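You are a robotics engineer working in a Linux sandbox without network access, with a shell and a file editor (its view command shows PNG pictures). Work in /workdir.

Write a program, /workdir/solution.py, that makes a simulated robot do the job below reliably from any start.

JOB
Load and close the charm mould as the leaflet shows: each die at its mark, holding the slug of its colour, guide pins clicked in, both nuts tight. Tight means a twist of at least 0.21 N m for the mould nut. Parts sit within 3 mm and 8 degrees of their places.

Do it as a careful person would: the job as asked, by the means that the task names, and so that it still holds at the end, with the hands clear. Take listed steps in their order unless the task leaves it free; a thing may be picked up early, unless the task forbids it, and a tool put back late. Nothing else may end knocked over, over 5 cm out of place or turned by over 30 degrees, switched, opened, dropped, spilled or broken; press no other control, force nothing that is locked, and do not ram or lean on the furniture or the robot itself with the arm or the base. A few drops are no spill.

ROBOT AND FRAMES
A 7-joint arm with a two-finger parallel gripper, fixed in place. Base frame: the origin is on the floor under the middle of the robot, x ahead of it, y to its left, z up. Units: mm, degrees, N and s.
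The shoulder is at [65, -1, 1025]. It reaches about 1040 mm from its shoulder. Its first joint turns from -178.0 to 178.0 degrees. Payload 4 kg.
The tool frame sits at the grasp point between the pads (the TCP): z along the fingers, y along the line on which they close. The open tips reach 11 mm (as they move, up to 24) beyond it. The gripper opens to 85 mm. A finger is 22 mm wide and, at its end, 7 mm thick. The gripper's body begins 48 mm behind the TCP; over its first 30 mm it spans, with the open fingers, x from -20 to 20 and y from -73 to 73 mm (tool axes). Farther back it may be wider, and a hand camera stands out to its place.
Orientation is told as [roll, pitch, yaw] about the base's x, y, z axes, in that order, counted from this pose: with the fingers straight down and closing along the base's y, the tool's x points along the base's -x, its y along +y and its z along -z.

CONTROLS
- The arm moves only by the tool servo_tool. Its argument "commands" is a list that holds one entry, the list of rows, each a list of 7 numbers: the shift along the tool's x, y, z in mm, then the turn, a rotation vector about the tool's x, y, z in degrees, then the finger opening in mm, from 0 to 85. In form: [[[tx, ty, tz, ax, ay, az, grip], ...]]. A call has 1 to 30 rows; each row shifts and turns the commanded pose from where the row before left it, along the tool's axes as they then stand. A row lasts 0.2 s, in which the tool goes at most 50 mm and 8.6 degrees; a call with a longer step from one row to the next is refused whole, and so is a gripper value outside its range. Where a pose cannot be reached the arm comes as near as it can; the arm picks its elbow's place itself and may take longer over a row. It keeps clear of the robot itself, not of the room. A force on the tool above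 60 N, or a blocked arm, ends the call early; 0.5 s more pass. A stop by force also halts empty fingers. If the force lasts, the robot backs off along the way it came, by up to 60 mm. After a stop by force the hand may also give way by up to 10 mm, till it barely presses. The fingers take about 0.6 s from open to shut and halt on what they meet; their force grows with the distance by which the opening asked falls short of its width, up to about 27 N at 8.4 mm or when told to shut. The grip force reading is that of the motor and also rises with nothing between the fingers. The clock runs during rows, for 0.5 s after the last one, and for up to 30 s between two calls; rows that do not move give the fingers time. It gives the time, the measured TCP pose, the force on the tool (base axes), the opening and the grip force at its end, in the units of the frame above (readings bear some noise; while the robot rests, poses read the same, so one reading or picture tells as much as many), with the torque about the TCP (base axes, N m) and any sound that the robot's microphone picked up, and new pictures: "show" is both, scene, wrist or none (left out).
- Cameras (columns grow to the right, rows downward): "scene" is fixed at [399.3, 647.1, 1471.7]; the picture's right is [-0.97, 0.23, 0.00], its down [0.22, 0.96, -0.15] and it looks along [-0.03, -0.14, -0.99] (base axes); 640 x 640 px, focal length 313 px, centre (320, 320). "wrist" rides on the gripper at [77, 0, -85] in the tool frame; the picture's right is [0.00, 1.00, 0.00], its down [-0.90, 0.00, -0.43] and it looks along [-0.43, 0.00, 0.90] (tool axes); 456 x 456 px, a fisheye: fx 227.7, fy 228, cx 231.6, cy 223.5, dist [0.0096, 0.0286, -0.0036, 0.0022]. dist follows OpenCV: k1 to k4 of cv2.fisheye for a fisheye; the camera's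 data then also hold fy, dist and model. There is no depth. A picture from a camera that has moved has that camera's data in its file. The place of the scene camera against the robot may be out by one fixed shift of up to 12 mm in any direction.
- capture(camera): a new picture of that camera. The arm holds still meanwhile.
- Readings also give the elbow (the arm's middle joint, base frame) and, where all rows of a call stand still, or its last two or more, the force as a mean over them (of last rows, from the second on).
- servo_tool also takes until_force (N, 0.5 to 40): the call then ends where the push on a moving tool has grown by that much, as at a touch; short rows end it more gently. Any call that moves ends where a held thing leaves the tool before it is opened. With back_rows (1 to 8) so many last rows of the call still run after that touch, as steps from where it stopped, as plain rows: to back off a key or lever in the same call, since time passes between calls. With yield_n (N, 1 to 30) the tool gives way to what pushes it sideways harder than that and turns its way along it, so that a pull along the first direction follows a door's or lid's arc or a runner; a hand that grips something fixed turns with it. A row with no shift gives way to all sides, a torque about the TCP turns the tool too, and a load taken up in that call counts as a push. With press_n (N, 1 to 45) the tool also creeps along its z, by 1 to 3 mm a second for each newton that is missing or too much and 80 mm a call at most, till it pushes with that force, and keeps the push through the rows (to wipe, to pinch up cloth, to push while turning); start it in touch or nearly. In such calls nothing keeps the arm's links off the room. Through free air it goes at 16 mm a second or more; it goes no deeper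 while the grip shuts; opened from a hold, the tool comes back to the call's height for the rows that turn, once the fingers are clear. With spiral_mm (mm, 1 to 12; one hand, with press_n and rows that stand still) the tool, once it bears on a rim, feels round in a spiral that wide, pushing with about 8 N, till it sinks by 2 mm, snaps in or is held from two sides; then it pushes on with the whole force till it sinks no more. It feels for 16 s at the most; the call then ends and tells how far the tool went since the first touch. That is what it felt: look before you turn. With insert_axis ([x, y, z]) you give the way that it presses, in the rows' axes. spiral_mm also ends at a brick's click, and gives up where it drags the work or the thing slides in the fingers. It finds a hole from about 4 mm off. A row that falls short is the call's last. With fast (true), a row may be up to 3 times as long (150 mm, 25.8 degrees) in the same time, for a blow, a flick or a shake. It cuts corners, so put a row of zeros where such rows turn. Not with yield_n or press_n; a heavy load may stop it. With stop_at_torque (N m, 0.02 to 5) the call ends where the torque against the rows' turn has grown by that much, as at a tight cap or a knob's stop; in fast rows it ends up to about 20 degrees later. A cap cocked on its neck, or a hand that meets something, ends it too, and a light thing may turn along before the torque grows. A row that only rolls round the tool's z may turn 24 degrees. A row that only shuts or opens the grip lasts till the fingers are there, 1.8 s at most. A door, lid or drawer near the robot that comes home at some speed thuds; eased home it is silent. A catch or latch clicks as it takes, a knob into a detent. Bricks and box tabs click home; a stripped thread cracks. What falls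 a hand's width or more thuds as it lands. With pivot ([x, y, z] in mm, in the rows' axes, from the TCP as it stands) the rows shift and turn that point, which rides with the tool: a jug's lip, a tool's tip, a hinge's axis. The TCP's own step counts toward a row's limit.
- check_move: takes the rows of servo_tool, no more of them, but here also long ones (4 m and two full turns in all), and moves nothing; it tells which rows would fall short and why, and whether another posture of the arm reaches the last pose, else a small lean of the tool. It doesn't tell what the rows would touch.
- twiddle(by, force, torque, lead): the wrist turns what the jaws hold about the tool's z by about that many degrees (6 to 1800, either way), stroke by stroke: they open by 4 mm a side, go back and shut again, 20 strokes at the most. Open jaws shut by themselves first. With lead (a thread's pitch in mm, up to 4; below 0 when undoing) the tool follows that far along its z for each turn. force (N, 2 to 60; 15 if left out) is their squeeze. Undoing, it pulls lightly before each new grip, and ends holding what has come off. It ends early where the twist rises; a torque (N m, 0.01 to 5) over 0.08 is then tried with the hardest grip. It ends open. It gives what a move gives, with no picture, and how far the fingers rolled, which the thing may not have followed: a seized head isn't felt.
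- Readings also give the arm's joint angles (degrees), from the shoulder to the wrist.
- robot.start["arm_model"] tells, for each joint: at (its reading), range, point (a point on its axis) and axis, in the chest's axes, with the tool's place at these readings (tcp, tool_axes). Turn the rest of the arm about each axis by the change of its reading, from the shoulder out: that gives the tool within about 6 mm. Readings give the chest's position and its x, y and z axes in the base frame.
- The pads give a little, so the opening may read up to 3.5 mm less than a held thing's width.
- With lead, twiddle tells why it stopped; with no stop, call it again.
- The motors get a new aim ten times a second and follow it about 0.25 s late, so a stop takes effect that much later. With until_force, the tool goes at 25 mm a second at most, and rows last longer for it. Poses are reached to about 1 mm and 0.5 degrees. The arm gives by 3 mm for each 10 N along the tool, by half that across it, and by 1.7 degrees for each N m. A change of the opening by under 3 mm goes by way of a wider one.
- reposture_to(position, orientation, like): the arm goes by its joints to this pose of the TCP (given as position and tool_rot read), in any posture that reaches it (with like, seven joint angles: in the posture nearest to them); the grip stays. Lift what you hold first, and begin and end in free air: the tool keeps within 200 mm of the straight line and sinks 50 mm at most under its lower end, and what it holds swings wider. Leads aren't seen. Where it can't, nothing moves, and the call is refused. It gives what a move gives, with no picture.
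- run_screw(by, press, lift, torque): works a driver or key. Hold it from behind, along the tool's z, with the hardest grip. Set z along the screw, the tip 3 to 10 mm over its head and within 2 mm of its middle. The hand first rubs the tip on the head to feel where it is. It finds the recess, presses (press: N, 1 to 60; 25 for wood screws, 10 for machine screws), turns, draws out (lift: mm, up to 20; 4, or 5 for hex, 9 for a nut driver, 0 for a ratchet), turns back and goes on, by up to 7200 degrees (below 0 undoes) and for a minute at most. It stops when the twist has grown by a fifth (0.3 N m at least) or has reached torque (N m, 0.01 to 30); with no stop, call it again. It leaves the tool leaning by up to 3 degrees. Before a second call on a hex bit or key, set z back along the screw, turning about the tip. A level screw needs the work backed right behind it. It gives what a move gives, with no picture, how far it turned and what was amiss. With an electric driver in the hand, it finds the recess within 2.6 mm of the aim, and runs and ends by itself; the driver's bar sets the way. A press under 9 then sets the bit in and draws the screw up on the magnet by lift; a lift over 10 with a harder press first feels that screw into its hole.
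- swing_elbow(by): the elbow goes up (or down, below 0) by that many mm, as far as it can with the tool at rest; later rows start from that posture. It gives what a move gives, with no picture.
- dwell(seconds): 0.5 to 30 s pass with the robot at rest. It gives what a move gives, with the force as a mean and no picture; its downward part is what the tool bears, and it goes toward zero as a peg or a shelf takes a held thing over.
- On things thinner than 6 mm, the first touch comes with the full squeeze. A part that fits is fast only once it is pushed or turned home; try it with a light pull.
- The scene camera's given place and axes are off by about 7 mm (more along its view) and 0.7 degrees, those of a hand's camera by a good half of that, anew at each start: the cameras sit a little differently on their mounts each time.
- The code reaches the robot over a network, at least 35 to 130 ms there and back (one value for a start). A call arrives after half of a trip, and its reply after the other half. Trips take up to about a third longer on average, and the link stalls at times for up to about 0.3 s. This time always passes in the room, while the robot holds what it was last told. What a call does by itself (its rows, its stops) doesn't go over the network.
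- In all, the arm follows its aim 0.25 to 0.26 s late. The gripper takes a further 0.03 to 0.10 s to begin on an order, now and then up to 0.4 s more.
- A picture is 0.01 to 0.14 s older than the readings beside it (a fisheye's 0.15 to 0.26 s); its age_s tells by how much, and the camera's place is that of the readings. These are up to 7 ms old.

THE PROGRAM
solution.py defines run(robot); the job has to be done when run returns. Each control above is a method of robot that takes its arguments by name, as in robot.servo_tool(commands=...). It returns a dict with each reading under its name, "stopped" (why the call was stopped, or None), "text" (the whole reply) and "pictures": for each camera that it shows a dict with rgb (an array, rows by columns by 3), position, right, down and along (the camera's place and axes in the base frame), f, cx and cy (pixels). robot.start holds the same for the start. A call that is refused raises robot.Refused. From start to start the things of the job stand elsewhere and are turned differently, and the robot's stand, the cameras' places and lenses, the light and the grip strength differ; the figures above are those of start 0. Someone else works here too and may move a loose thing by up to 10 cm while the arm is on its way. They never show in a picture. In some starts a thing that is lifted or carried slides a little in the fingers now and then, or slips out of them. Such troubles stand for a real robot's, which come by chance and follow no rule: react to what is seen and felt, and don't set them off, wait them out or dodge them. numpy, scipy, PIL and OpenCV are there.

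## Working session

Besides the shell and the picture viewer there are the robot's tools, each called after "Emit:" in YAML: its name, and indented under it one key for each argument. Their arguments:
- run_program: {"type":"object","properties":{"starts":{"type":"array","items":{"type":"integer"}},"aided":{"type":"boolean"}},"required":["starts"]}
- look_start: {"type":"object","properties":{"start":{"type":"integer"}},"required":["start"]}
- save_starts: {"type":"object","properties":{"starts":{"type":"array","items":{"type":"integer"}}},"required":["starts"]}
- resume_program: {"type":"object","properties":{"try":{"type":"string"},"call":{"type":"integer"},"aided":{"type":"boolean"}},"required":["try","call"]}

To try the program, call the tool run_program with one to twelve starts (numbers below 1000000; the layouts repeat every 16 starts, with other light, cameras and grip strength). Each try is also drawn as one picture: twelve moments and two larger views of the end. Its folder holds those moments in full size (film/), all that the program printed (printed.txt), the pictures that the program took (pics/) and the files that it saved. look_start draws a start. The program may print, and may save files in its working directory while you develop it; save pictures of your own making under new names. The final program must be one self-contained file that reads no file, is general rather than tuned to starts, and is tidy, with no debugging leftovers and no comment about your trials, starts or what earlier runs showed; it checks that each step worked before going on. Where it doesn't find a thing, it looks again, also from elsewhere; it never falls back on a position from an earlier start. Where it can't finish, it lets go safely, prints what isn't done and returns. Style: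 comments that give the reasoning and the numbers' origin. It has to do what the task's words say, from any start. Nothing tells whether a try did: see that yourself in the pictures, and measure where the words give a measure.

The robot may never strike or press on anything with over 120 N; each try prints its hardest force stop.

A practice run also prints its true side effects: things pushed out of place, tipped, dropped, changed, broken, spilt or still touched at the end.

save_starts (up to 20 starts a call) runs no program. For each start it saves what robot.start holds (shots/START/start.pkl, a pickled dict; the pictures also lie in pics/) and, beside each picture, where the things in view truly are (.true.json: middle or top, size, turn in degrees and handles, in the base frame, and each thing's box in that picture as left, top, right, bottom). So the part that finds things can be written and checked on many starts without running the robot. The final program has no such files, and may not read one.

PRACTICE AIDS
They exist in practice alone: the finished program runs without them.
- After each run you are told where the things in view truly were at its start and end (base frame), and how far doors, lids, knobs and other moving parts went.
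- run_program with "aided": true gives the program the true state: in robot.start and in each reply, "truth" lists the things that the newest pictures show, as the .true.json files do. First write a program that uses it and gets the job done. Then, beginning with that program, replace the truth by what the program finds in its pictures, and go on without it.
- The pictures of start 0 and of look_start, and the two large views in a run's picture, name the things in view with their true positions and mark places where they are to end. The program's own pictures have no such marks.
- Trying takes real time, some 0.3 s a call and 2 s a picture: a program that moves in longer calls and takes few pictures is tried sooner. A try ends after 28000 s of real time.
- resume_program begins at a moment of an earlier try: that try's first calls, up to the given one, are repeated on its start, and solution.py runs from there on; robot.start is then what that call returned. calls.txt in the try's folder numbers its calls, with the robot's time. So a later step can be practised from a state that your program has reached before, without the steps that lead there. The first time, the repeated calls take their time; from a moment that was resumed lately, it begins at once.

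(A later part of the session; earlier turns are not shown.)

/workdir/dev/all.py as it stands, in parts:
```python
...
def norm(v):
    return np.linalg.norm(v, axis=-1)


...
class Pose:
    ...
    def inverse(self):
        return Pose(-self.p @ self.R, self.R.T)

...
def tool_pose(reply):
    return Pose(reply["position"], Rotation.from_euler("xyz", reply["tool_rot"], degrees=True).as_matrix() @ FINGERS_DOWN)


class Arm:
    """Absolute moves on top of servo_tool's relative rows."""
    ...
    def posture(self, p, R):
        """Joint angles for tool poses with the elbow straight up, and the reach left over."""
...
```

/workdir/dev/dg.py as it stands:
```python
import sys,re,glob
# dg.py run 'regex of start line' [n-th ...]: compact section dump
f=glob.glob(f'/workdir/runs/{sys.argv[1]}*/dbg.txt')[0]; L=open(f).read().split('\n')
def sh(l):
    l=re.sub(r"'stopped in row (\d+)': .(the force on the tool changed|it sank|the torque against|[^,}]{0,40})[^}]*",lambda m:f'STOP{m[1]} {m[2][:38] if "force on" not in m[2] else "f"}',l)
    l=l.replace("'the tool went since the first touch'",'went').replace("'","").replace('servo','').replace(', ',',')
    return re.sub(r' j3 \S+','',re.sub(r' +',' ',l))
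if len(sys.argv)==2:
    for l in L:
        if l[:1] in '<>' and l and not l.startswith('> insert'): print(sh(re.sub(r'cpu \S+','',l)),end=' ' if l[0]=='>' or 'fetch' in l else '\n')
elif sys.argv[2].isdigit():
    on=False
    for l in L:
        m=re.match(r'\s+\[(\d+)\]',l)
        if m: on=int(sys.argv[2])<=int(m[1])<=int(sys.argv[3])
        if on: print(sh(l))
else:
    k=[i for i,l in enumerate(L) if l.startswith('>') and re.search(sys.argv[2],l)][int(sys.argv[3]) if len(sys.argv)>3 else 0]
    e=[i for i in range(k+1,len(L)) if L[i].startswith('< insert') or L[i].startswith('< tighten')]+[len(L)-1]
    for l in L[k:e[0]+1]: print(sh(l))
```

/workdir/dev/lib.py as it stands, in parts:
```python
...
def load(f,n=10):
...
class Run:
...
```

View /workdir/start0/pics/000_scene.png

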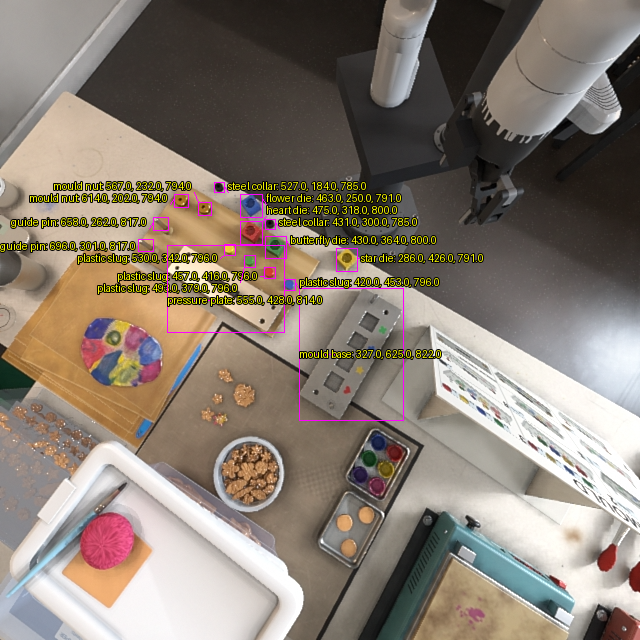

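```bash
cd /workdir/dev; python dg.py 013_start53; python dg.py 013_start53 108 152
```

```text
> fetch red die call 21 < fetch in_hand [-3.32 -0. 26.21] lean 12 < insert short 0.5 off [-0.04 0.1 -0.75] [0.62 0.15 0.37]
> fetch yellow die call 36 < fetch in_hand [ 3.32 -0. 25.54] lean 8 < insert short 0.7 off [ 0.04 -0.3 0.59] [ 0.08 -0.46 0.3 ]
> fetch blue die call 50 < fetch in_hand [ 0.85 0. 24.09] lean 1 < insert short 0.4 off [ 0.05 0.37 -0.57] [-0.26 -0.41 -0.31]
> fetch green die call 63 < fetch in_hand [-0.11 0. 23.58] lean 1 < insert short 0.3 off [ 0.19 0.34 -0.53] [0.3 0.29 0.38]
> fetch red slug call 77 < fetch in_hand [-6.03 -0. 24.97] lean 12 < insert short 1.5 off [ 0.1 -0.13 2.95] [1.11 0.15 0.15]
> fetch yellow slug call 89 < fetch in_hand [-5.99 -0. 24.24] lean 13 < insert short 0.1 off [ 0.16 -0.05 1.02] [0.99 0.25 0.1 ]
> fetch blue slug call 102 < fetch in_hand [ 0.35 -0. 23.56] lean 1 < insert short -0.1 off [ 0.04 -0.66 1.73] [0.92 0.06 0.05]
> fetch green slug call 115 < fetch in_hand [-0.62 -0. 23.24] lean 1 < insert short -2.2 off [ 0.05 -0.46 0.51] [ 0.63 -0.13 -0.15]
> fetch pin call 129 < fetch in_hand [-9.57 0. 33.28] lean 21 < insert short 5.5 off [-0.02 0.14 0.01] [0.58 0.36 0.03]
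> fetch pin call 149 < fetch in_hand [-0.77 -0. 32.16] lean 0 < insert short -0.7 off [-0.08 0.09 -1.75] [ 0.31 -1.09 0.11]
> fetch plate call 164 < fetch in_hand [-3.86 -0. 32.95] lean 12 < insert short 0.7 off [ 0.03 -0.23 -0.12] [0.01 0.21 0.26]
> fetch collar call 177 < fetch in_hand [-4.95 -0. 22.59] lean 18 < insert short 1.5 off [0.69 0.01 0.94] [-0.3 -1.73 -0.14]
> fetch collar call 190 < fetch in_hand [-0.4 0. 20.46] lean 4 < insert short -1.8 off [0.22 0.46 0.29] [-0.65 -0.68 -0.08]
> fetch nut call 204 < fetch in_hand [-4.57 0. 21.84] lean 25 < insert short -1.9 off [ 0.93 0.13 -1.53] [-0.67 -1.23 0.23]
> fetch nut call 217 < fetch in_hand [-0.19 -0. 19.71] lean 5 < insert short -2.1 off [ 0.37 0.06 -0.97] [-1.14 0.97 -0.78]
> tighten nut call 228 > plan_strokes nut call 228 < plan_strokes [ 8.74 0. 21.15] lean 40 [ -44.43 -156.43]
< tighten 
> tighten nut call 340 > plan_strokes nut call 340 < plan_strokes [ 0. 0. 19.6] lean 0 [ -9.11 -201.11]
< tighten 
 [108] 221.2 2 [289.2,525.8,870.7] [-1.1,-0.5,-125.0] F [-0.5,-0.2,-0.4] T [-0.01,0.0,0.01] w 21.0 
 [109] 223.5 9 [107.2,677.7,872.1] [-0.1,0.0,-125.7] F [-0.46,0.14,0.17] T [0.01,0.02,0.01] w 21.0 PIC
 fit blue slug 0.49 moved [-0.02 -0.08 -0.25] [-0.01 0.01 0. ] err[ 0.4 -0.1 -0.7] tilt 0/1
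 fit blue slug 0.6 moved [-0.7 -1.05 -1.88] [-2.5 1.79 0.01] err[-0.3 -1. -2.3] tilt 3/1
 fit base 0.7 moved [-0.32 -0.88 -0.09] [-0.01 0.03 -0.03] err[-0.7 -0.5 -1. ] tilt 0/0 yaw-0.0
 [110] 224.8 3 [107.2,676.6,860.1] [-0.3,3.0,-125.7] F [-0.02,0.17,-0.54] T [0.03,-0.04,-0.01] w 21.0 PIC
 fit blue slug 0.55 moved [ 0.02 -0.07 0.06] [ 0. -0. -0.] err[-0.6 -1.1 -2.3] tilt 0/4
 fit blue slug 0.56 moved [0.3 0.33 1.09] [ 0.16 -0.11 -0. ] err[-0.3 -0.7 -1.3] tilt 0/4
 fit base 0.88 moved [-0.11 0.65 -0.03] [-0.01 0.01 -0.08] err[-0.8 0.2 -1. ] tilt 0/0 yaw-0.1
 [111] 225.9 2 [107.3,677.3,853.0] [-0.3,3.0,-125.8] F [-0.3,0.9,0.2] T [0.01,-0.03,0.0] w 21.0 
 [112] 227.3 3 {until_force: 3.5} [107.3,677.4,845.4] [-0.3,3.0,-125.7] F [-0.1,0.1,0.9] T [0.01,0.0,0.04] w 21.0 {STOP3 f} 
 [113] 228.2 1 [107.3,677.4,845.3] [-0.3,3.0,-125.7] F [0.09,0.09,-0.02] T [0.02,-0.04,0.02] w 27.5 
 [114] 229.8 5 [106.6,678.3,884.0] [-0.3,3.0,-125.7] F [0.37,-0.15,0.34] T [0.0,0.0,0.01] w 27.5 PIC
 fit base 0.83 moved [0.13 0.41 0.04] [ 0. -0. 0.03] err[-0.7 0.6 -0.9] tilt 0/0 yaw-0.1
 fit blue slug 0.34 moved [-0.55 0.35 1.73] [-0.49 -0.78 0.06] err[-0.8 -0.2 0.9] tilt 1/0
< insert cpu 0.52 short -0.1 off [ 0.04 -0.66 1.73] [0.92 0.06 0.05]
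> fetch green slug call 115
 [115] 234.3 12 [372.0,446.7,865.5] [0.0,0.5,-123.4] F [0.66,-0.45,0.02] T [-0.01,-0.01,-0.03] w 31.7 PIC
 fit green slug 0.61 moved [-0.04 0.31 -0.02] [-0.07 -0.01 0.62] err[-0. 0.6 -0.3] tilt 1/0
 [116] 235.6 3 [373.0,448.4,834.8] [-0.7,0.4,-122.9] F [-0.2,-0.4,-0.5] T [0.03,-0.01,0.01] w 31.7 
 [117] 237.0 2 {until_force: 5} [373.5,448.8,818.9] [-0.6,0.4,-122.9] F [0.3,0.0,0.2] T [0.01,-0.01,0.02] w 31.7 
 [118] 238.0 1 [373.5,448.8,818.9] [-0.6,0.4,-122.9] F [0.34,-0.21,-0.17] T [-0.01,0.0,-0.04] w 21.0 
 [119] 239.1 3 [373.0,448.0,842.7] [-0.7,0.4,-122.9] F [-1.5,-0.9,0.2] T [-0.02,0.01,0.02] w 21.0 
< fetch cpu 1.54 in_hand [-0.62 -0. 23.24] lean 1
> insert call 120
 [120] 240.2 2 [372.9,448.6,869.9] [-0.7,0.4,-122.9] F [0.5,0.2,0.1] T [0.01,-0.02,-0.03] w 21.0 
 [121] 243.3 13 [71.0,648.9,871.6] [-0.3,-0.1,-125.9] F [0.21,-0.01,0.01] T [0.01,-0.02,0.04] w 21.0 PIC
 fit green slug 0.42 moved [-0.03 -0.07 -0.14] [-0. 0. 0.] err[-0.5 0.4 -1.8] tilt 0/1
 fit green slug 0.57 moved [-1.13 -1.59 -2.44] [-2.48 1.79 0.02] err[-1.6 -1.2 -4.1] tilt 3/1
 fit base 0.85 moved [ 0.51 -0.43 -0.03] [0. 0.01 0.02] err[-0.2 0.1 -1. ] tilt 0/0 yaw-0.0
 [122] 244.7 3 [71.8,649.3,862.3] [-0.4,2.9,-126.0] F [0.13,0.25,-0.57] T [0.01,0.03,0.01] w 21.0 PIC
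 fit green slug 0.59 moved [0.06 0.07 0.02] [ 0. -0. 0.] err[-1. -1.6 -3.5] tilt 0/2
 fit green slug 0.61 moved [ 0.03 0.01 -0.07] [ 1.72 -1.25 -0.01] err[-1. -1.6 -3.6] tilt 2/2
 fit base 0.84 moved [-0.19 0.12 -0.01] [-0. 0.01 -0.03] err[-0.4 0.3 -1. ] tilt 0/0 yaw-0.1
 [123] 245.8 2 [72.0,649.6,855.0] [-0.4,2.8,-126.0] F [0.2,-0.5,0.6] T [0.0,0.01,0.03] w 21.0 
 [124] 246.7 2 [71.5,648.4,854.2] [-0.4,2.8,-126.0] F [-0.5,-0.3,0.1] T [-0.04,-0.02,0.01] w 21.0 
 [125] 248.1 3 {until_force: 3.5} [71.4,648.5,848.1] [-0.4,2.8,-126.0] F [-0.3,-0.7,-0.2] T [-0.02,-0.01,0.02] w 21.0 {STOP3 f} 
 [126] 249.7 4 {until_force: 8} [71.4,647.7,843.9] [-0.4,2.8,-126.0] F [-0.3,-0.2,0.8] T [-0.01,0.01,0.04] w 21.0 {STOP4 f} 
 [127] 250.7 1 [71.4,647.6,843.8] [-0.4,2.8,-126.0] F [0.23,0.01,0.26] T [-0.02,-0.02,-0.02] w 27.5 
 [128] 252.2 5 [71.6,647.8,882.1] [-0.4,2.8,-126.0] F [-0.04,-0.27,0.24] T [0.0,0.01,0.0] w 27.5 PIC
 fit base 0.86 moved [ 0.22 -0.02 0.01] [-0. 0. 0.01] err[-0.1 0.2 -1. ] tilt 0/0 yaw-0.1
 fit green slug 0.4 moved [-0.4 0.23 0.51] [-0.48 -0.43 -0.14] err[-1.5 -0.8 -0.2] tilt 1/0
< insert cpu 0.57 short -2.2 off [ 0.05 -0.46 0.51] [ 0.63 -0.13 -0.15]
> fetch pin call 129
 [129] 258.6 18 [552.5,366.1,894.0] [0.9,21.0,-89.8] F [0.12,-0.22,-0.15] T [0.0,0.02,-0.01] w 20.4 PIC
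 fit pin 0.65 moved [0.83 0.31 0. ] [0.07 0. 0.24] err[ 0.2 0.5 -1.8] tilt 1/0
 [130] 259.6 2 [553.9,366.7,877.0] [0.9,21.0,-89.3] F [0.2,-0.2,-0.2] T [0.03,0.0,0.0] w 20.4 
 [131] 260.6 2 [554.1,368.4,878.0] [1.0,21.0,-89.3] F [0.0,-0.4,-0.2] T [0.01,0.01,0.01] w 20.4 
 [132] 262.5 2 {until_force: 5} [553.8,368.5,849.5] [0.9,21.0,-89.3] F [0.9,-0.5,-0.6] T [-0.01,-0.01,0.0] w 20.4 
 [133] 263.4 1 [554.0,368.5,849.7] [0.9,21.0,-89.3] F [0.05,0.3,0.18] T [-0.02,-0.01,0.01] w 9.6 
 [134] 264.6 3 [553.9,367.7,873.4] [1.0,21.0,-89.3] F [-0.3,-0.2,-1.3] T [-0.01,0.0,0.01] w 9.6 
< fetch cpu 2.18 in_hand [-9.57 0. 33.28] lean 21
> insert call 135
 [135] 265.7 2 [554.5,367.5,901.0] [0.9,21.0,-89.3] F [-0.3,0.3,0.4] T [0.01,0.01,0.01] w 9.6 
 [136] 269.4 16 [224.9,741.0,901.5] [-0.5,22.1,-81.4] F [-0.35,0.73,-0.69] T [0.0,-0.01,-0.01] w 9.6 PIC
 fit pin 0.6 moved [-0.08 0.25 -0.04] [-0.05 -0. -0. ] err[-0. 0.8 -2. ] tilt 0/1
 fit pin 0.7 moved [-0.18 2.09 -1.97] [ 5.16 0.75 -0.03] err[-0.1 2.7 -3.9] tilt 5/1
 fit base 0.77 moved [-0.22 0.22 0.05] [-0. 0.01 0.04] err[-0.4 0.5 -0.9] tilt 0/0 yaw-0.0
 [137] 270.9 4 [224.8,741.9,878.9] [-0.6,16.9,-81.4] F [0.28,0.05,-0.33] T [-0.01,0.03,0.01] w 9.6 PIC
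 fit pin 0.47 moved [ 0.04 -0.09 -0.09] [-0.06 -0.01 0. ] err[ 0.3 1.2 -4. ] tilt 1/4
 fit pin 0.76 moved [-0.25 1.21 -0.74] [ 3.31 0.51 -0.03] err[-0. 2.5 -4.6] tilt 4/4
 fit base 0.76 moved [-0.19 -0.16 0.05] [-0.01 0.02 0. ] err[-0.6 0.3 -0.9] tilt 0/0 yaw-0.0
 [138] 272.1 2 [224.3,742.7,872.6] [-0.3,13.4,-81.3] F [0.0,-0.5,-0.9] T [0.03,0.01,0.02] w 9.6 
 [139] 273.1 2 [223.4,743.4,873.1] [-0.2,13.4,-81.3] F [-1.1,-0.5,-0.9] T [0.01,0.0,0.02] w 9.6 
 [140] 274.4 4 {until_force: 3.5} [223.2,743.2,866.8] [-0.2,13.4,-81.3] F [0.6,0.0,1.1] T [-0.03,0.01,-0.02] w 9.6 {STOP4 f} 
 [141] 275.6 3 {press_n: 4} [223.3,743.3,866.7] [-0.2,13.5,-81.3] F [0.04,-0.44,2.33] T [-0.09,0.0,0.01] w 9.6 
 [142] 278.2 10 {until_force: 16} [223.1,747.3,865.7] [0.1,14.4,-81.2] F [-0.5,0.3,17.1] T [-0.09,0.01,0.01] w 9.6 
 [143] 280.0 1 [222.9,747.2,865.9] [0.1,14.5,-81.2] F [-0.02,0.24,0.09] T [-0.02,0.02,0.01] w 16.2 
 [144] 281.7 6 [222.5,744.6,897.3] [-0.3,13.4,-81.3] F [-0.15,0.09,0.31] T [-0.02,-0.01,-0.01] w 16.2 PIC
 [145] 282.8 1 [222.6,744.6,897.2] [-0.3,13.4,-81.4] F [0.04,-0.07,-0.22] T [0.01,-0.02,0.02] w 0.0 
 [146] 283.7 2 [224.8,739.0,885.9] [-0.3,13.4,-81.3] F [0.1,0.2,-1.3] T [0.02,-0.01,-0.02] w 0.0 
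 [147] 286.1 9 {until_force: 22} [224.1,739.2,863.6] [-0.4,13.4,-81.4] F [-0.4,0.0,-0.2] T [-0.03,0.01,-0.02] w 0.0 
 [148] 287.7 5 [224.1,739.6,898.4] [-0.3,13.4,-81.3] F [0.15,-0.08,0.27] T [0.0,0.0,0.0] w 0.0 PIC
 fit base 0.76 moved [-0.05 -0.12 0.04] [-0. 0.02 -0.04] err[-0.6 0.2 -0.8] tilt 0/0 yaw-0.1
 fit pin 0.4 moved [0.14 0.04 0.01] [ 0.44 -0.52 0.03] err[-179.8 -30.4 36.6] tilt 0/90
< insert cpu 0.69 short 5.5 off [-0.02 0.14 0.01] [0.58 0.36 0.03]
> fetch pin call 149
 [149] 293.6 16 [516.2,332.4,890.7] [-0.1,0.2,-74.8] F [0.2,-0.62,0.15] T [-0.02,-0.03,0.0] w 21.0 PIC
 fit pin 0.78 moved [-0.58 0.79 -0.01] [-0.04 0.04 0.18] err[-0.6 0.2 -1.3] tilt 0/0
 [150] 294.6 2 [515.7,333.8,873.8] [-0.1,0.2,-74.8] F [-0.4,0.0,0.2] T [0.02,0.0,0.0] w 21.0 
 [151] 296.4 2 {until_force: 5} [515.8,333.8,848.0] [-0.1,0.2,-74.8] F [-0.3,-0.2,0.5] T [-0.02,-0.01,-0.03] w 21.0 
 [152] 297.4 1 [515.8,333.9,847.9] [-0.1,0.3,-74.8] F [0.03,-0.08,-0.12] T [0.02,-0.02,0.0] w 10.0 
```

View /workdir/runs/013_start53/film.png

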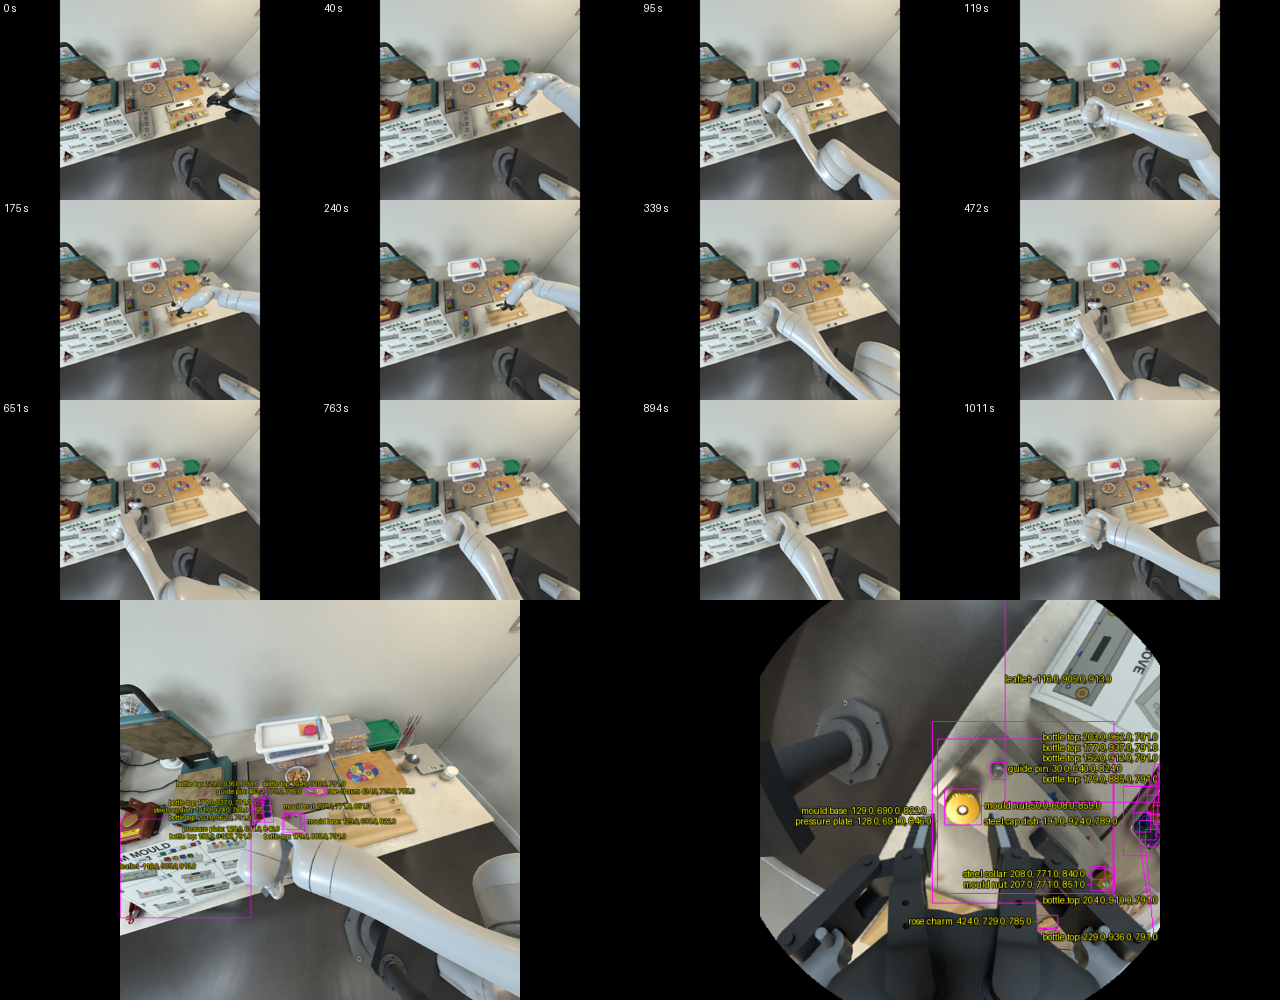

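```bash
cd /workdir/dev; cat > h1.py <<'EOF'
# true in-hand pose at each picture while holding
from lib import *
for name in sys.argv[1:]:
    r=Run(name); out=[]; last=None; ref=None
    for i,l in enumerate(r.log):
        if l['call']=='state' or i<r.states[0]: continue
        rep=l['reply']; T=rep.get('truth')
        if T: last=T
        held=rep['finger_force']>5 and rep['grip_width']>5
        if not held: ref=None; continue
        tool=tool_pose(rep); tip=tool([0,0,24])
        c=[t for t in last if 'yaw' in t and any(k in t['name'] for k in ('die','slug','pin','plate','collar','nut'))]
        t=min(c,key=lambda t:norm(np.array(t['centre'])-tip))
        loc=tool.inverse(t['centre'])
        if ref is None: ref=(loc,t['name'],t['tilt']); continue
        if T:
            t=min([t for t in c if t['name']==ref[1]],key=lambda t:norm(np.array(t['centre'])-tip)); d=tool.inverse(t['centre'])-ref[0]
            out.append(f"{i}:{ref[1].split()[-1][:3]}({d[0]:.1f},{d[1]:.1f},{d[2]:.1f})t{t['tilt']}")
    print(name,' '.join(out))
EOF
python h1.py 013_start48 013_start50 013_start53 013_start54 013_start56 013_start62 012_start34 012_start36 012_start40 012_start46; python - <<'EOF'
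import pickle
l=pickle.load(open('/workdir/runs/013_start48/log.pkl','rb'))
for t in l[30]['reply'].get('truth') or l[0]['reply']['truth'][:4]: print(t)
EOF
```

```text
013_start48 28:die(0.6,-0.7,-0.7)t2 29:die(0.4,-0.5,-0.4)t2 42:die(-1.2,0.7,-0.4)t1 43:die(-0.9,0.9,-0.8)t1 55:die(0.2,-0.3,-0.7)t1 56:die(-0.3,0.6,-0.5)t1 69:die(-0.8,-1.2,-0.1)t1 70:die(-0.7,-1.6,-0.9)t1 84:slu(0.1,1.0,-0.9)t2 85:slu(-0.6,1.3,-0.8)t2 98:slu(0.2,0.0,-0.8)t1 99:slu(0.8,-0.3,-0.8)t1 110:slu(-0.1,0.4,-0.5)t3 111:slu(0.3,0.3,-0.3)t3 123:slu(0.7,-1.0,-0.3)t3 124:slu(0.2,-0.8,-0.3)t7 136:pin(0.4,-0.1,-0.5)t1 137:pin(0.0,-0.1,0.4)t2 152:pin(-0.2,-1.5,-0.4)t2 153:pin(0.1,-1.0,0.2)t4 169:pla(0.4,-0.2,-0.1)t0 182:col(-0.3,0.1,-0.4)t3 194:col(0.1,0.9,-0.3)t3 208:nut(0.7,0.1,-0.2)t6
013_start50 30:die(0.2,-1.3,-0.8)t1 31:die(-0.0,-1.0,-0.0)t1 45:die(0.5,-0.3,-0.6)t1 46:die(0.5,-0.3,-1.3)t1 57:die(-1.0,-0.0,-0.3)t0 58:die(-0.8,-0.5,-0.2)t0 73:die(0.2,0.1,-0.3)t0 74:die(-0.3,0.0,0.1)t0 88:slu(0.7,-1.2,-0.8)t1 89:slu(-0.2,-0.5,-0.6)t1 102:slu(0.8,-1.5,-0.6)t0 103:slu(0.2,-1.0,-0.7)t5 116:slu(0.2,-0.3,-0.3)t1 117:slu(-0.1,0.1,-0.2)t1 130:slu(0.1,0.6,0.1)t1 131:slu(0.3,0.0,-0.7)t4 142:pin(-0.4,-0.5,0.4)t1 143:pin(0.3,-0.7,0.1)t1 157:pin(0.0,-0.1,-0.0)t0 158:pin(0.7,-0.1,-0.1)t3 177:pla(0.8,-1.6,-0.1)t0 192:col(0.1,0.1,-0.4)t7 206:col(0.1,-0.5,-0.3)t4 221:nut(1.3,-0.9,-0.9)t6
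013_start53 29:die(0.0,0.5,0.2)t1 30:die(0.4,0.4,-0.4)t1 44:die(1.0,0.8,0.5)t1 45:die(0.0,0.5,0.8)t1 57:die(-0.8,-0.4,-0.1)t1 58:die(-0.9,-0.8,-0.0)t1 70:die(-0.1,-1.6,-0.6)t1 71:die(-0.1,-1.5,-0.8)t1 83:slu(0.2,0.8,-0.7)t1 84:slu(-0.4,1.1,-0.9)t1 95:slu(0.6,-0.2,-0.7)t2 96:slu(0.4,-0.6,-0.2)t2 109:slu(0.0,-0.8,-0.6)t1 110:slu(0.3,-0.5,-0.5)t4 121:slu(0.4,0.4,-1.3)t1 122:slu(0.7,-0.3,-0.6)t2 136:pin(0.0,-0.7,-0.2)t1 137:pin(1.0,-0.8,0.4)t4 155:pin(0.3,-0.1,-0.4)t0 156:pin(-0.8,-0.7,0.1)t3 171:pla(-0.4,-0.3,-0.1)t1 184:col(0.5,1.1,0.0)t4 196:col(-0.3,-0.5,0.1)t2 211:nut(0.3,-0.8,-0.7)t4 223:nut(0.2,0.6,-0.5)t5
013_start54 29:die(-0.6,-0.9,0.9)t1 30:die(-0.6,0.1,0.6)t1 48:die(-0.4,-0.1,-0.9)t1 49:die(-0.5,-0.5,-0.9)t1 64:die(0.3,0.5,0.2)t1 65:die(0.3,0.2,0.5)t1 80:die(0.2,0.1,-1.1)t1 81:die(0.9,0.7,-0.5)t2 93:slu(-0.5,-0.2,-0.1)t1 94:slu(-0.2,0.6,-1.0)t6 107:slu(1.0,-0.0,-0.2)t2 108:slu(1.1,0.4,-0.5)t2 121:slu(-0.2,-1.3,-0.8)t2 122:slu(-0.6,-0.9,-0.9)t3 135:slu(0.1,0.1,-0.8)t3 136:slu(0.2,-0.3,-0.9)t3 149:pin(0.1,1.0,-0.2)t1 150:pin(-0.5,0.7,0.2)t3 166:pin(-0.6,-0.4,-0.3)t0 167:pin(0.1,-0.2,-0.5)t2 182:pla(-0.1,-0.2,-0.1)t1 195:col(0.0,-0.2,-0.0)t2
013_start56 27:die(-0.5,-1.3,-0.4)t2 28:die(-0.1,-1.6,-1.0)t0 42:die(-0.8,0.3,-0.6)t0 43:die(-0.2,0.4,-0.3)t0 56:die(-0.6,-0.6,-0.0)t1 57:die(-0.3,-0.7,0.5)t1 70:die(0.6,-0.0,-0.7)t1 71:die(0.1,-0.7,-0.4)t1 85:slu(0.3,0.6,-0.1)t1 86:slu(0.1,1.3,-0.4)t4 97:slu(1.1,0.5,-0.8)t1 111:slu(-0.1,-1.5,-0.8)t0 112:slu(-0.6,-1.5,-0.7)t0 125:slu(-0.1,0.1,-0.4)t2 126:slu(0.1,-0.8,-0.6)t5 140:pin(-0.5,-0.7,-0.3)t1 141:pin(-0.4,-0.6,-0.4)t3 156:pin(0.4,-0.7,-0.2)t1 157:pin(0.6,-0.2,0.2)t3 172:pla(-0.1,-1.5,-0.0)t1 187:col(-0.7,1.3,0.2)t4 201:col(0.2,-1.2,0.4)t4 216:nut(-0.0,1.2,0.4)t4 228:nut(-0.3,0.8,-1.1)t6
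013_start62 28:die(-0.2,-1.0,-0.3)t0 29:die(0.5,-0.7,-0.4)t0 44:die(-0.3,2.0,-0.5)t0 45:die(0.3,2.1,-0.3)t0 57:die(0.5,0.5,-0.5)t1 58:die(0.2,0.7,-0.4)t0 71:die(-0.1,0.1,-0.5)t1 72:die(-0.1,-0.3,-0.4)t1 85:slu(0.1,-0.8,-1.1)t1 86:slu(-0.0,-0.2,-0.4)t3 98:slu(-0.3,-0.3,-0.2)t2 112:slu(0.2,-1.1,-0.3)t1 113:slu(0.3,-0.8,-0.8)t4 126:slu(-0.1,0.3,-0.8)t2 127:slu(0.3,0.1,-0.2)t5 139:pin(0.2,-0.3,0.4)t1 140:pin(-0.1,-0.5,-0.0)t3 154:pin(-0.7,-1.1,0.4)t1 155:pin(-0.4,0.1,-0.6)t1 171:pla(0.1,0.0,0.2)t0 191:col(-1.6,0.9,-0.8)t2 203:col(-0.1,0.8,0.1)t3 217:nut(0.4,0.2,-1.2)t4 229:nut(0.5,0.2,-0.7)t4
{'name': 'mould base', 'centre': [327.0, 625.0, 822.0], 'size': [260.0, 96.0, 84.0], 'yaw': -135.0, 'tilt': 0, 'foot_top_z': [780.0, 865.0]}
{'name': 'heart die', 'centre': [475.0, 318.0, 800.0], 'size': [32.0, 32.0, 23.0], 'yaw': -45.0, 'tilt': 0, 'foot_top_z': [789.0, 812.0]}
{'name': 'plastic slug', 'centre': [457.0, 416.0, 796.0], 'size': [21.0, 20.0, 15.0], 'yaw': -45.0, 'tilt': 0, 'foot_top_z': [789.0, 804.0]}
{'name': 'star die', 'centre': [286.0, 426.0, 791.0], 'size': [32.0, 32.0, 23.0], 'yaw': 119.0, 'tilt': 0, 'foot_top_z': [780.0, 803.0]}Traceback (most recent call last):
  File "/workdir/dev/h1.py", line 6, in <module>
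    if l['call']=='state' or i<r.states[0]: continue
                               ~~~~~~~~^^^
IndexError: list index out of range
```

```bash
cd /workdir/dev; python dg.py 013_start48 201 222; echo; python dg.py 013_start50 214 234 | cut -c1-200; echo; python - <<'EOF'
from lib import *
for n,rng in (('013_start48',range(207,215)),('013_start50',range(218,232))):
    r=Run(n)
    class R: start=r.log[0]['reply']
    a=Arm(R); print(a.shoulder,a.upper,a.fore,a.hand)
    for i in rng:
        if i<len(r.log) and r.log[i]['call']!='state':
            rep=r.log[i]['reply']; p=tool_pose(rep); q,s=a.posture(p.p,p.R); print(i,rep['joint angles'],q.round(0),round(s,1))
EOF
```

```text
 [201] 429.3 5 [258.6,535.0,898.7] [-0.9,0.7,178.8] F [-0.25,0.13,0.2] T [0.03,0.04,-0.02] w 26.8 PIC
 fit base 0.85 moved [ 0.05 0.2 -0. ] [-0. 0. -0.07] err[ 0.7 -0.1 -0.9] tilt 0/0 yaw-0.3
 fit collar 0.65 moved [-0.32 0.49 1.01] [-0.38 1.01 -0.39] err[ 0.1 -0.4 -0.9] tilt 1/0
< insert cpu 0.39 short 0.7 off [ 0.33 -0.48 1.01] [ 0.4 -1. -0.39]
> fetch nut call 202
 [202] 434.6 16 [614.1,200.7,864.2] [-2.8,16.5,171.8] F [0.33,-0.36,-0.11] T [0.01,0.04,0.01] w 38.4 PIC
 fit nut 0.86 moved [ 1.21 0.76 -0.01] [-0.05 0. 0.08] err[ 1.1 0.3 -0.3] tilt 6/0
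 [203] 435.8 3 [614.1,201.5,832.3] [-2.7,16.5,171.8] F [0.3,0.1,-0.7] T [0.0,0.0,0.01] w 38.4 
 [204] 437.3 2 {until_force: 5} [614.0,201.4,815.5] [-2.7,16.5,171.8] F [0.1,0.1,0.4] T [0.0,0.0,-0.04] w 38.4 
 [205] 438.4 1 [614.1,201.5,815.7] [-2.7,16.5,171.8] F [0.07,0.04,0.04] T [0.02,0.0,0.0] w 27.9 
 [206] 439.6 3 [614.2,202.1,840.1] [-2.7,16.4,171.8] F [-0.7,0.1,-0.6] T [-0.03,-0.01,-0.02] w 27.9 
< fetch cpu 1.4 in_hand [-5.39 0. 21.37] lean 17
> insert call 207
 [207] 440.7 2 [613.7,203.1,865.9] [-2.7,16.4,171.8] F [-0.4,0.2,-0.5] T [-0.02,-0.02,-0.04] w 27.9 
 [208] 444.9 18 [398.1,712.0,907.1] [0.0,22.5,-121.3] F [0.02,0.21,-0.31] T [-0.01,-0.01,0.0] w 27.9 PIC
 fit nut 0.42 moved [ 0.42 0.57 -0.13] [-0. 0. -0.] err[ 0.2 1.3 -0.8] tilt 0/6
 fit nut 0.58 moved [-0.92 -1.58 -6.19] [ 4.98 -3.02 -0. ] err[-1.2 -0.8 -6.9] tilt 6/6
 fit base 0.89 moved [-0.99 0. 0. ] [ 0. -0. -0.01] err[-0.3 -0.1 -0.9] tilt 0/0 yaw-0.3
 [209] 446.2 2 [399.1,715.7,900.3] [0.1,16.4,-121.2] F [-0.2,0.1,-0.1] T [0.04,0.03,0.0] w 27.9 
 [210] 447.2 2 [398.9,714.5,898.9] [0.1,16.4,-121.3] F [0.4,-0.4,0.6] T [0.0,0.0,0.01] w 27.9 
 [211] 449.1 4 {until_force: 3.5} [398.2,713.7,882.5] [0.0,16.4,-121.2] F [0.4,0.2,0.0] T [-0.01,0.06,0.02] w 27.5 {STOP4 f} 
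 [212] 450.1 1 [398.3,714.7,882.4] [-0.1,16.4,-121.2] F [-0.13,-0.48,-0.08] T [-0.02,0.0,0.0] w 34.4 
 [213] 451.7 5 [397.7,713.0,923.2] [-0.1,16.4,-121.2] F [0.14,-0.11,0.09] T [0.02,0.01,0.0] w 34.4 PIC
 fit base 0.87 moved [-0.21 0.46 0. ] [-0. -0. -0.] err[-0.5 0.3 -0.9] tilt 0/0 yaw-0.3
 fit nut 0.53 moved [ 0.19 -0.27 -1.32] [ 0.67 1.26 -0.48] err[-0.2 -0.4 -3.3] tilt 1/0
< insert cpu 0.36 short -4.5 off [ 0.14 0.3 -1.32] [-1.43 -0.08 -0.48]
> fetch nut call 214
< fetch SETBACK no clear way there
 [214] 453.8 1 [397.7,713.0,923.0] [-0.1,16.4,-121.2] F [0.11,-0.14,-0.04] T [-0.01,-0.02,0.01] w 60.4 
 [215] 455.2 2 [397.0,712.8,952.1] [-0.1,16.7,-121.2] F [-0.2,-0.2,0.2] T [0.04,0.01,0.01] w 60.4 {out of reach,approached as far as the arm can: row 2 (row 2: joint 4 at its end (1 is at the shoulder); short by 30.0} 
 [216] 456.2 2 [397.2,712.6,952.1] [-0.1,16.7,-121.2] F [0.16,-0.25,0.13] T [-0.01,0.01,-0.01] w 60.4 PIC
> tighten nut call 217
> plan_strokes nut call 217
< plan_strokes cpu 2.45 [ 5.74 0. 21.15] lean 40 [ -59.32 -147.32]
< tighten SETBACK no clear way there


 [214] 453.3 16 [519.7,289.1,865.3] [-4.4,17.6,150.0] F [0.73,-0.04,0.04] T [-0.03,0.0,0.02] w 38.9 PIC
 fit nut 0.88 moved [ 0.63 0.48 -0.01] [-0.02 -0. 0.04] err[0.7 0.9 0.7] tilt 6/0
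 [215] 454.6 3 [519.4,289.7,832.9] [-4.4,17.6,150.0] F [0.2,-0.8,-0.1] T [0.01,-0.02,0.01] w 38.9 
 [216] 455.6 2 [520.6,289.5,833.7] [-4.4,17.6,150.0] F [-0.7,-0.1,-0.3] T [-0.02,0.02,0.01] w 38.9 
 [217] 457.1 2 {until_force: 5} [520.8,289.2,816.7] [-4.4,17.6,150.0] F [0.8,1.2,-0.1] T [0.01,-0.01,0.04] w 38.9 
 [218] 458.1 1 [520.8,289.1,816.9] [-4.3,17.6,150.0] F [0.21,-0.23,0.27] T [-0.01,0.01,0.0] w 25.9 
 [219] 459.4 3 [520.1,289.5,841.6] [-4.4,17.6,150.0] F [0.5,-0.2,0.0] T [0.02,0.0,-0.01] w 25.9 
< fetch cpu 1.62 in_hand [-5.47 -0. 21.58] lean 18
> insert call 220
 [220] 460.5 2 [520.8,289.9,866.9] [-4.4,17.6,150.1] F [0.0,-0.7,0.0] T [0.01,0.0,0.0] w 25.9 
 [221] 464.8 18 [273.8,779.5,906.4] [-0.3,22.0,-106.8] F [-0.3,0.27,-0.09] T [0.0,-0.02,0.04] w 25.9 PIC
 fit nut 0.39 moved [ 0.17 0.82 -0.2 ] [-0.01 -0. 0. ] err[-0.3 0.2 -0.9] tilt 0/6
 fit nut 0.52 moved [-0.32 -0.85 -4.97] [ 4.26 -1.27 -0.02] err[-0.8 -1.4 -5.6] tilt 4/6
 fit base 0.84 moved [-0.72 0.18 0. ] [ 0. -0. 0.36] err[-0.6 0.1 0.1] tilt 0/0 yaw0.0
 [222] 466.5 2 [273.3,782.0,898.4] [0.1,18.0,-106.1] F [0.2,-0.3,-1.0] T [0.03,-0.01,-0.02] w 25.9 
 [223] 467.7 2 [273.4,781.9,898.2] [0.1,17.9,-106.1] F [0.4,0.9,-0.6] T [0.02,-0.02,-0.02] w 25.9 
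 [224] 469.3 4 {until_force: 3.5} [272.9,783.6,890.9] [0.1,17.9,-106.1] F [0.1,0.1,0.1] T [-0.01,0.07,0.05] w 25.9 {STOP4 f} 
 [225] 471.1 5 {until_force: 8} [273.3,783.9,890.9] [0.1,18.0,-106.2] F [-0.1,0.4,0.7] T [0.01,0.02,0.01] w 25.9 {STOP5 f} 
 [226] 472.4 1 [273.0,783.1,891.1] [0.1,17.9,-106.2] F [-0.17,0.28,0.24] T [0.03,0.0,-0.01] w 34.4 
 [227] 473.8 5 [272.0,782.0,903.7] [0.1,18.0,-106.2] F [-0.2,0.6,-1.0] T [0.02,-0.02,-0.02] w 34.4 {out of reach,approached as far as the arm can: row 2 (row 2: joint 4 at its end (1 is at the shoulde
< insert SETBACK the arm was stopped: out of reach
 [228] 474.8 1 [272.0,781.9,903.4] [0.1,18.0,-106.2] F [0.08,-0.01,-0.07] T [-0.01,-0.02,0.01] w 60.3 
 [229] 476.6 2 [272.4,779.2,923.5] [0.2,18.5,-106.2] F [0.3,0.2,-0.4] T [0.0,0.03,-0.01] w 60.3 {out of reach,approached as far as the arm can: row 1 (row 1: joint 4 at its end (1 is at the shoulder);
 [230] 477.6 2 [272.4,779.1,923.2] [0.1,18.5,-106.2] F [0.07,0.38,-0.06] T [0.0,0.04,-0.01] w 60.3 PIC
> fetch nut call 231
< fetch SETBACK no clear way there


[  59.9    0.1 1025. ] 420.7815110006617 314.4379271016777 309.50008077543373
207 [24.8, 38.0, 2.5, 90.2, 7.6, 36.6, -36.3] [ 23.  38.   0.  90.  10.  37. -39.] 210.0
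208 [61.5, 59.7, -13.5, 39.7, 16.9, 59.5, -13.2] [66. 59.  0. 40.  3. 59. -8.] 44.0
209 [63.5, 69.1, -13.7, 17.9, 15.5, 77.3, -9.1] [65. 68.  0. 19.  2. 77. -7.] 9.4
210 [63.3, 68.5, -13.7, 19.4, 15.5, 76.4, -9.3] [65. 68.  0. 20.  2. 76. -7.] 10.8
211 [62.9, 68.3, -13.7, 23.0, 15.5, 73.2, -9.9] [65. 67.  0. 24.  2. 72. -7.] 15.6
212 [63.0, 68.6, -13.7, 22.3, 15.4, 73.5, -9.8] [65. 68.  0. 23.  2. 73. -7.] 14.8
213 [63.8, 68.6, -13.6, 14.6, 15.1, 80.9, -8.5] [65. 68.  0. 16.  2. 80. -7.] 6.7
214 [63.8, 68.7, -13.6, 14.6, 15.1, 81.0, -8.5] [65. 68.  0. 16.  2. 80. -7.] 6.7
[  59.8    0.2 1024.9] 420.7713512110824 314.45966355003304 309.5002100160838
218 [52.0, 41.3, 18.1, 97.7, 5.6, 32.1, -73.0] [ 41.  41.   0.  97.  27.  35. -91.] 242.5
219 [52.2, 38.8, 18.2, 96.7, 5.8, 35.4, -72.5] [ 41.  38.   0.  96.  25.  38. -89.] 238.3
220 [52.3, 36.4, 18.4, 95.2, 5.9, 39.1, -71.9] [ 41.  36.   0.  95.  23.  41. -86.] 231.5
221 [71.5, 64.8, -14.9, 28.5, 15.3, 65.6, -5.8] [75. 64.  0. 29.  0. 65. -2.] 22.8
222 [74.4, 75.4, -14.4, 4.1, 14.8, 82.8, -1.5] [75. 74.  0.  6.  0. 82. -1.] 1.0
223 [74.4, 75.3, -14.4, 4.1, 14.8, 82.7, -1.5] [75. 75.  0.  5.  0. 83. -1.] 0.6
224 [74.6, 76.3, -10.6, 3.0, 11.0, 82.8, -1.3] [75. 75.  0.  5.  0. 82. -1.] 0.7
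225 [74.7, 76.1, -8.8, 3.3, 9.2, 82.7, -1.3] [75. 75.  0.  6.  0. 81. -1.] 0.9
226 [74.5, 75.3, -8.8, 5.1, 9.2, 81.7, -1.5] [75. 75.  0.  6.  0. 81. -1.] 1.1
227 [74.8, 75.7, -5.3, 1.9, 5.7, 84.4, -1.2] [75. 76.  0.  2.  0. 85. -1.] 0.1
228 [74.8, 75.7, -5.3, 1.9, 5.8, 84.4, -1.2] [75. 75.  0.  3.  0. 84. -1.] 0.2
229 [74.8, 74.1, -3.0, 2.0, 3.5, 85.4, -1.1] [75. 73.  0.  4.  1. 85. -1.] 0.4
230 [74.8, 74.2, -3.1, 1.6, 3.5, 85.7, -1.0] [75. 73.  0.  4.  0. 84. -1.] 0.5
```

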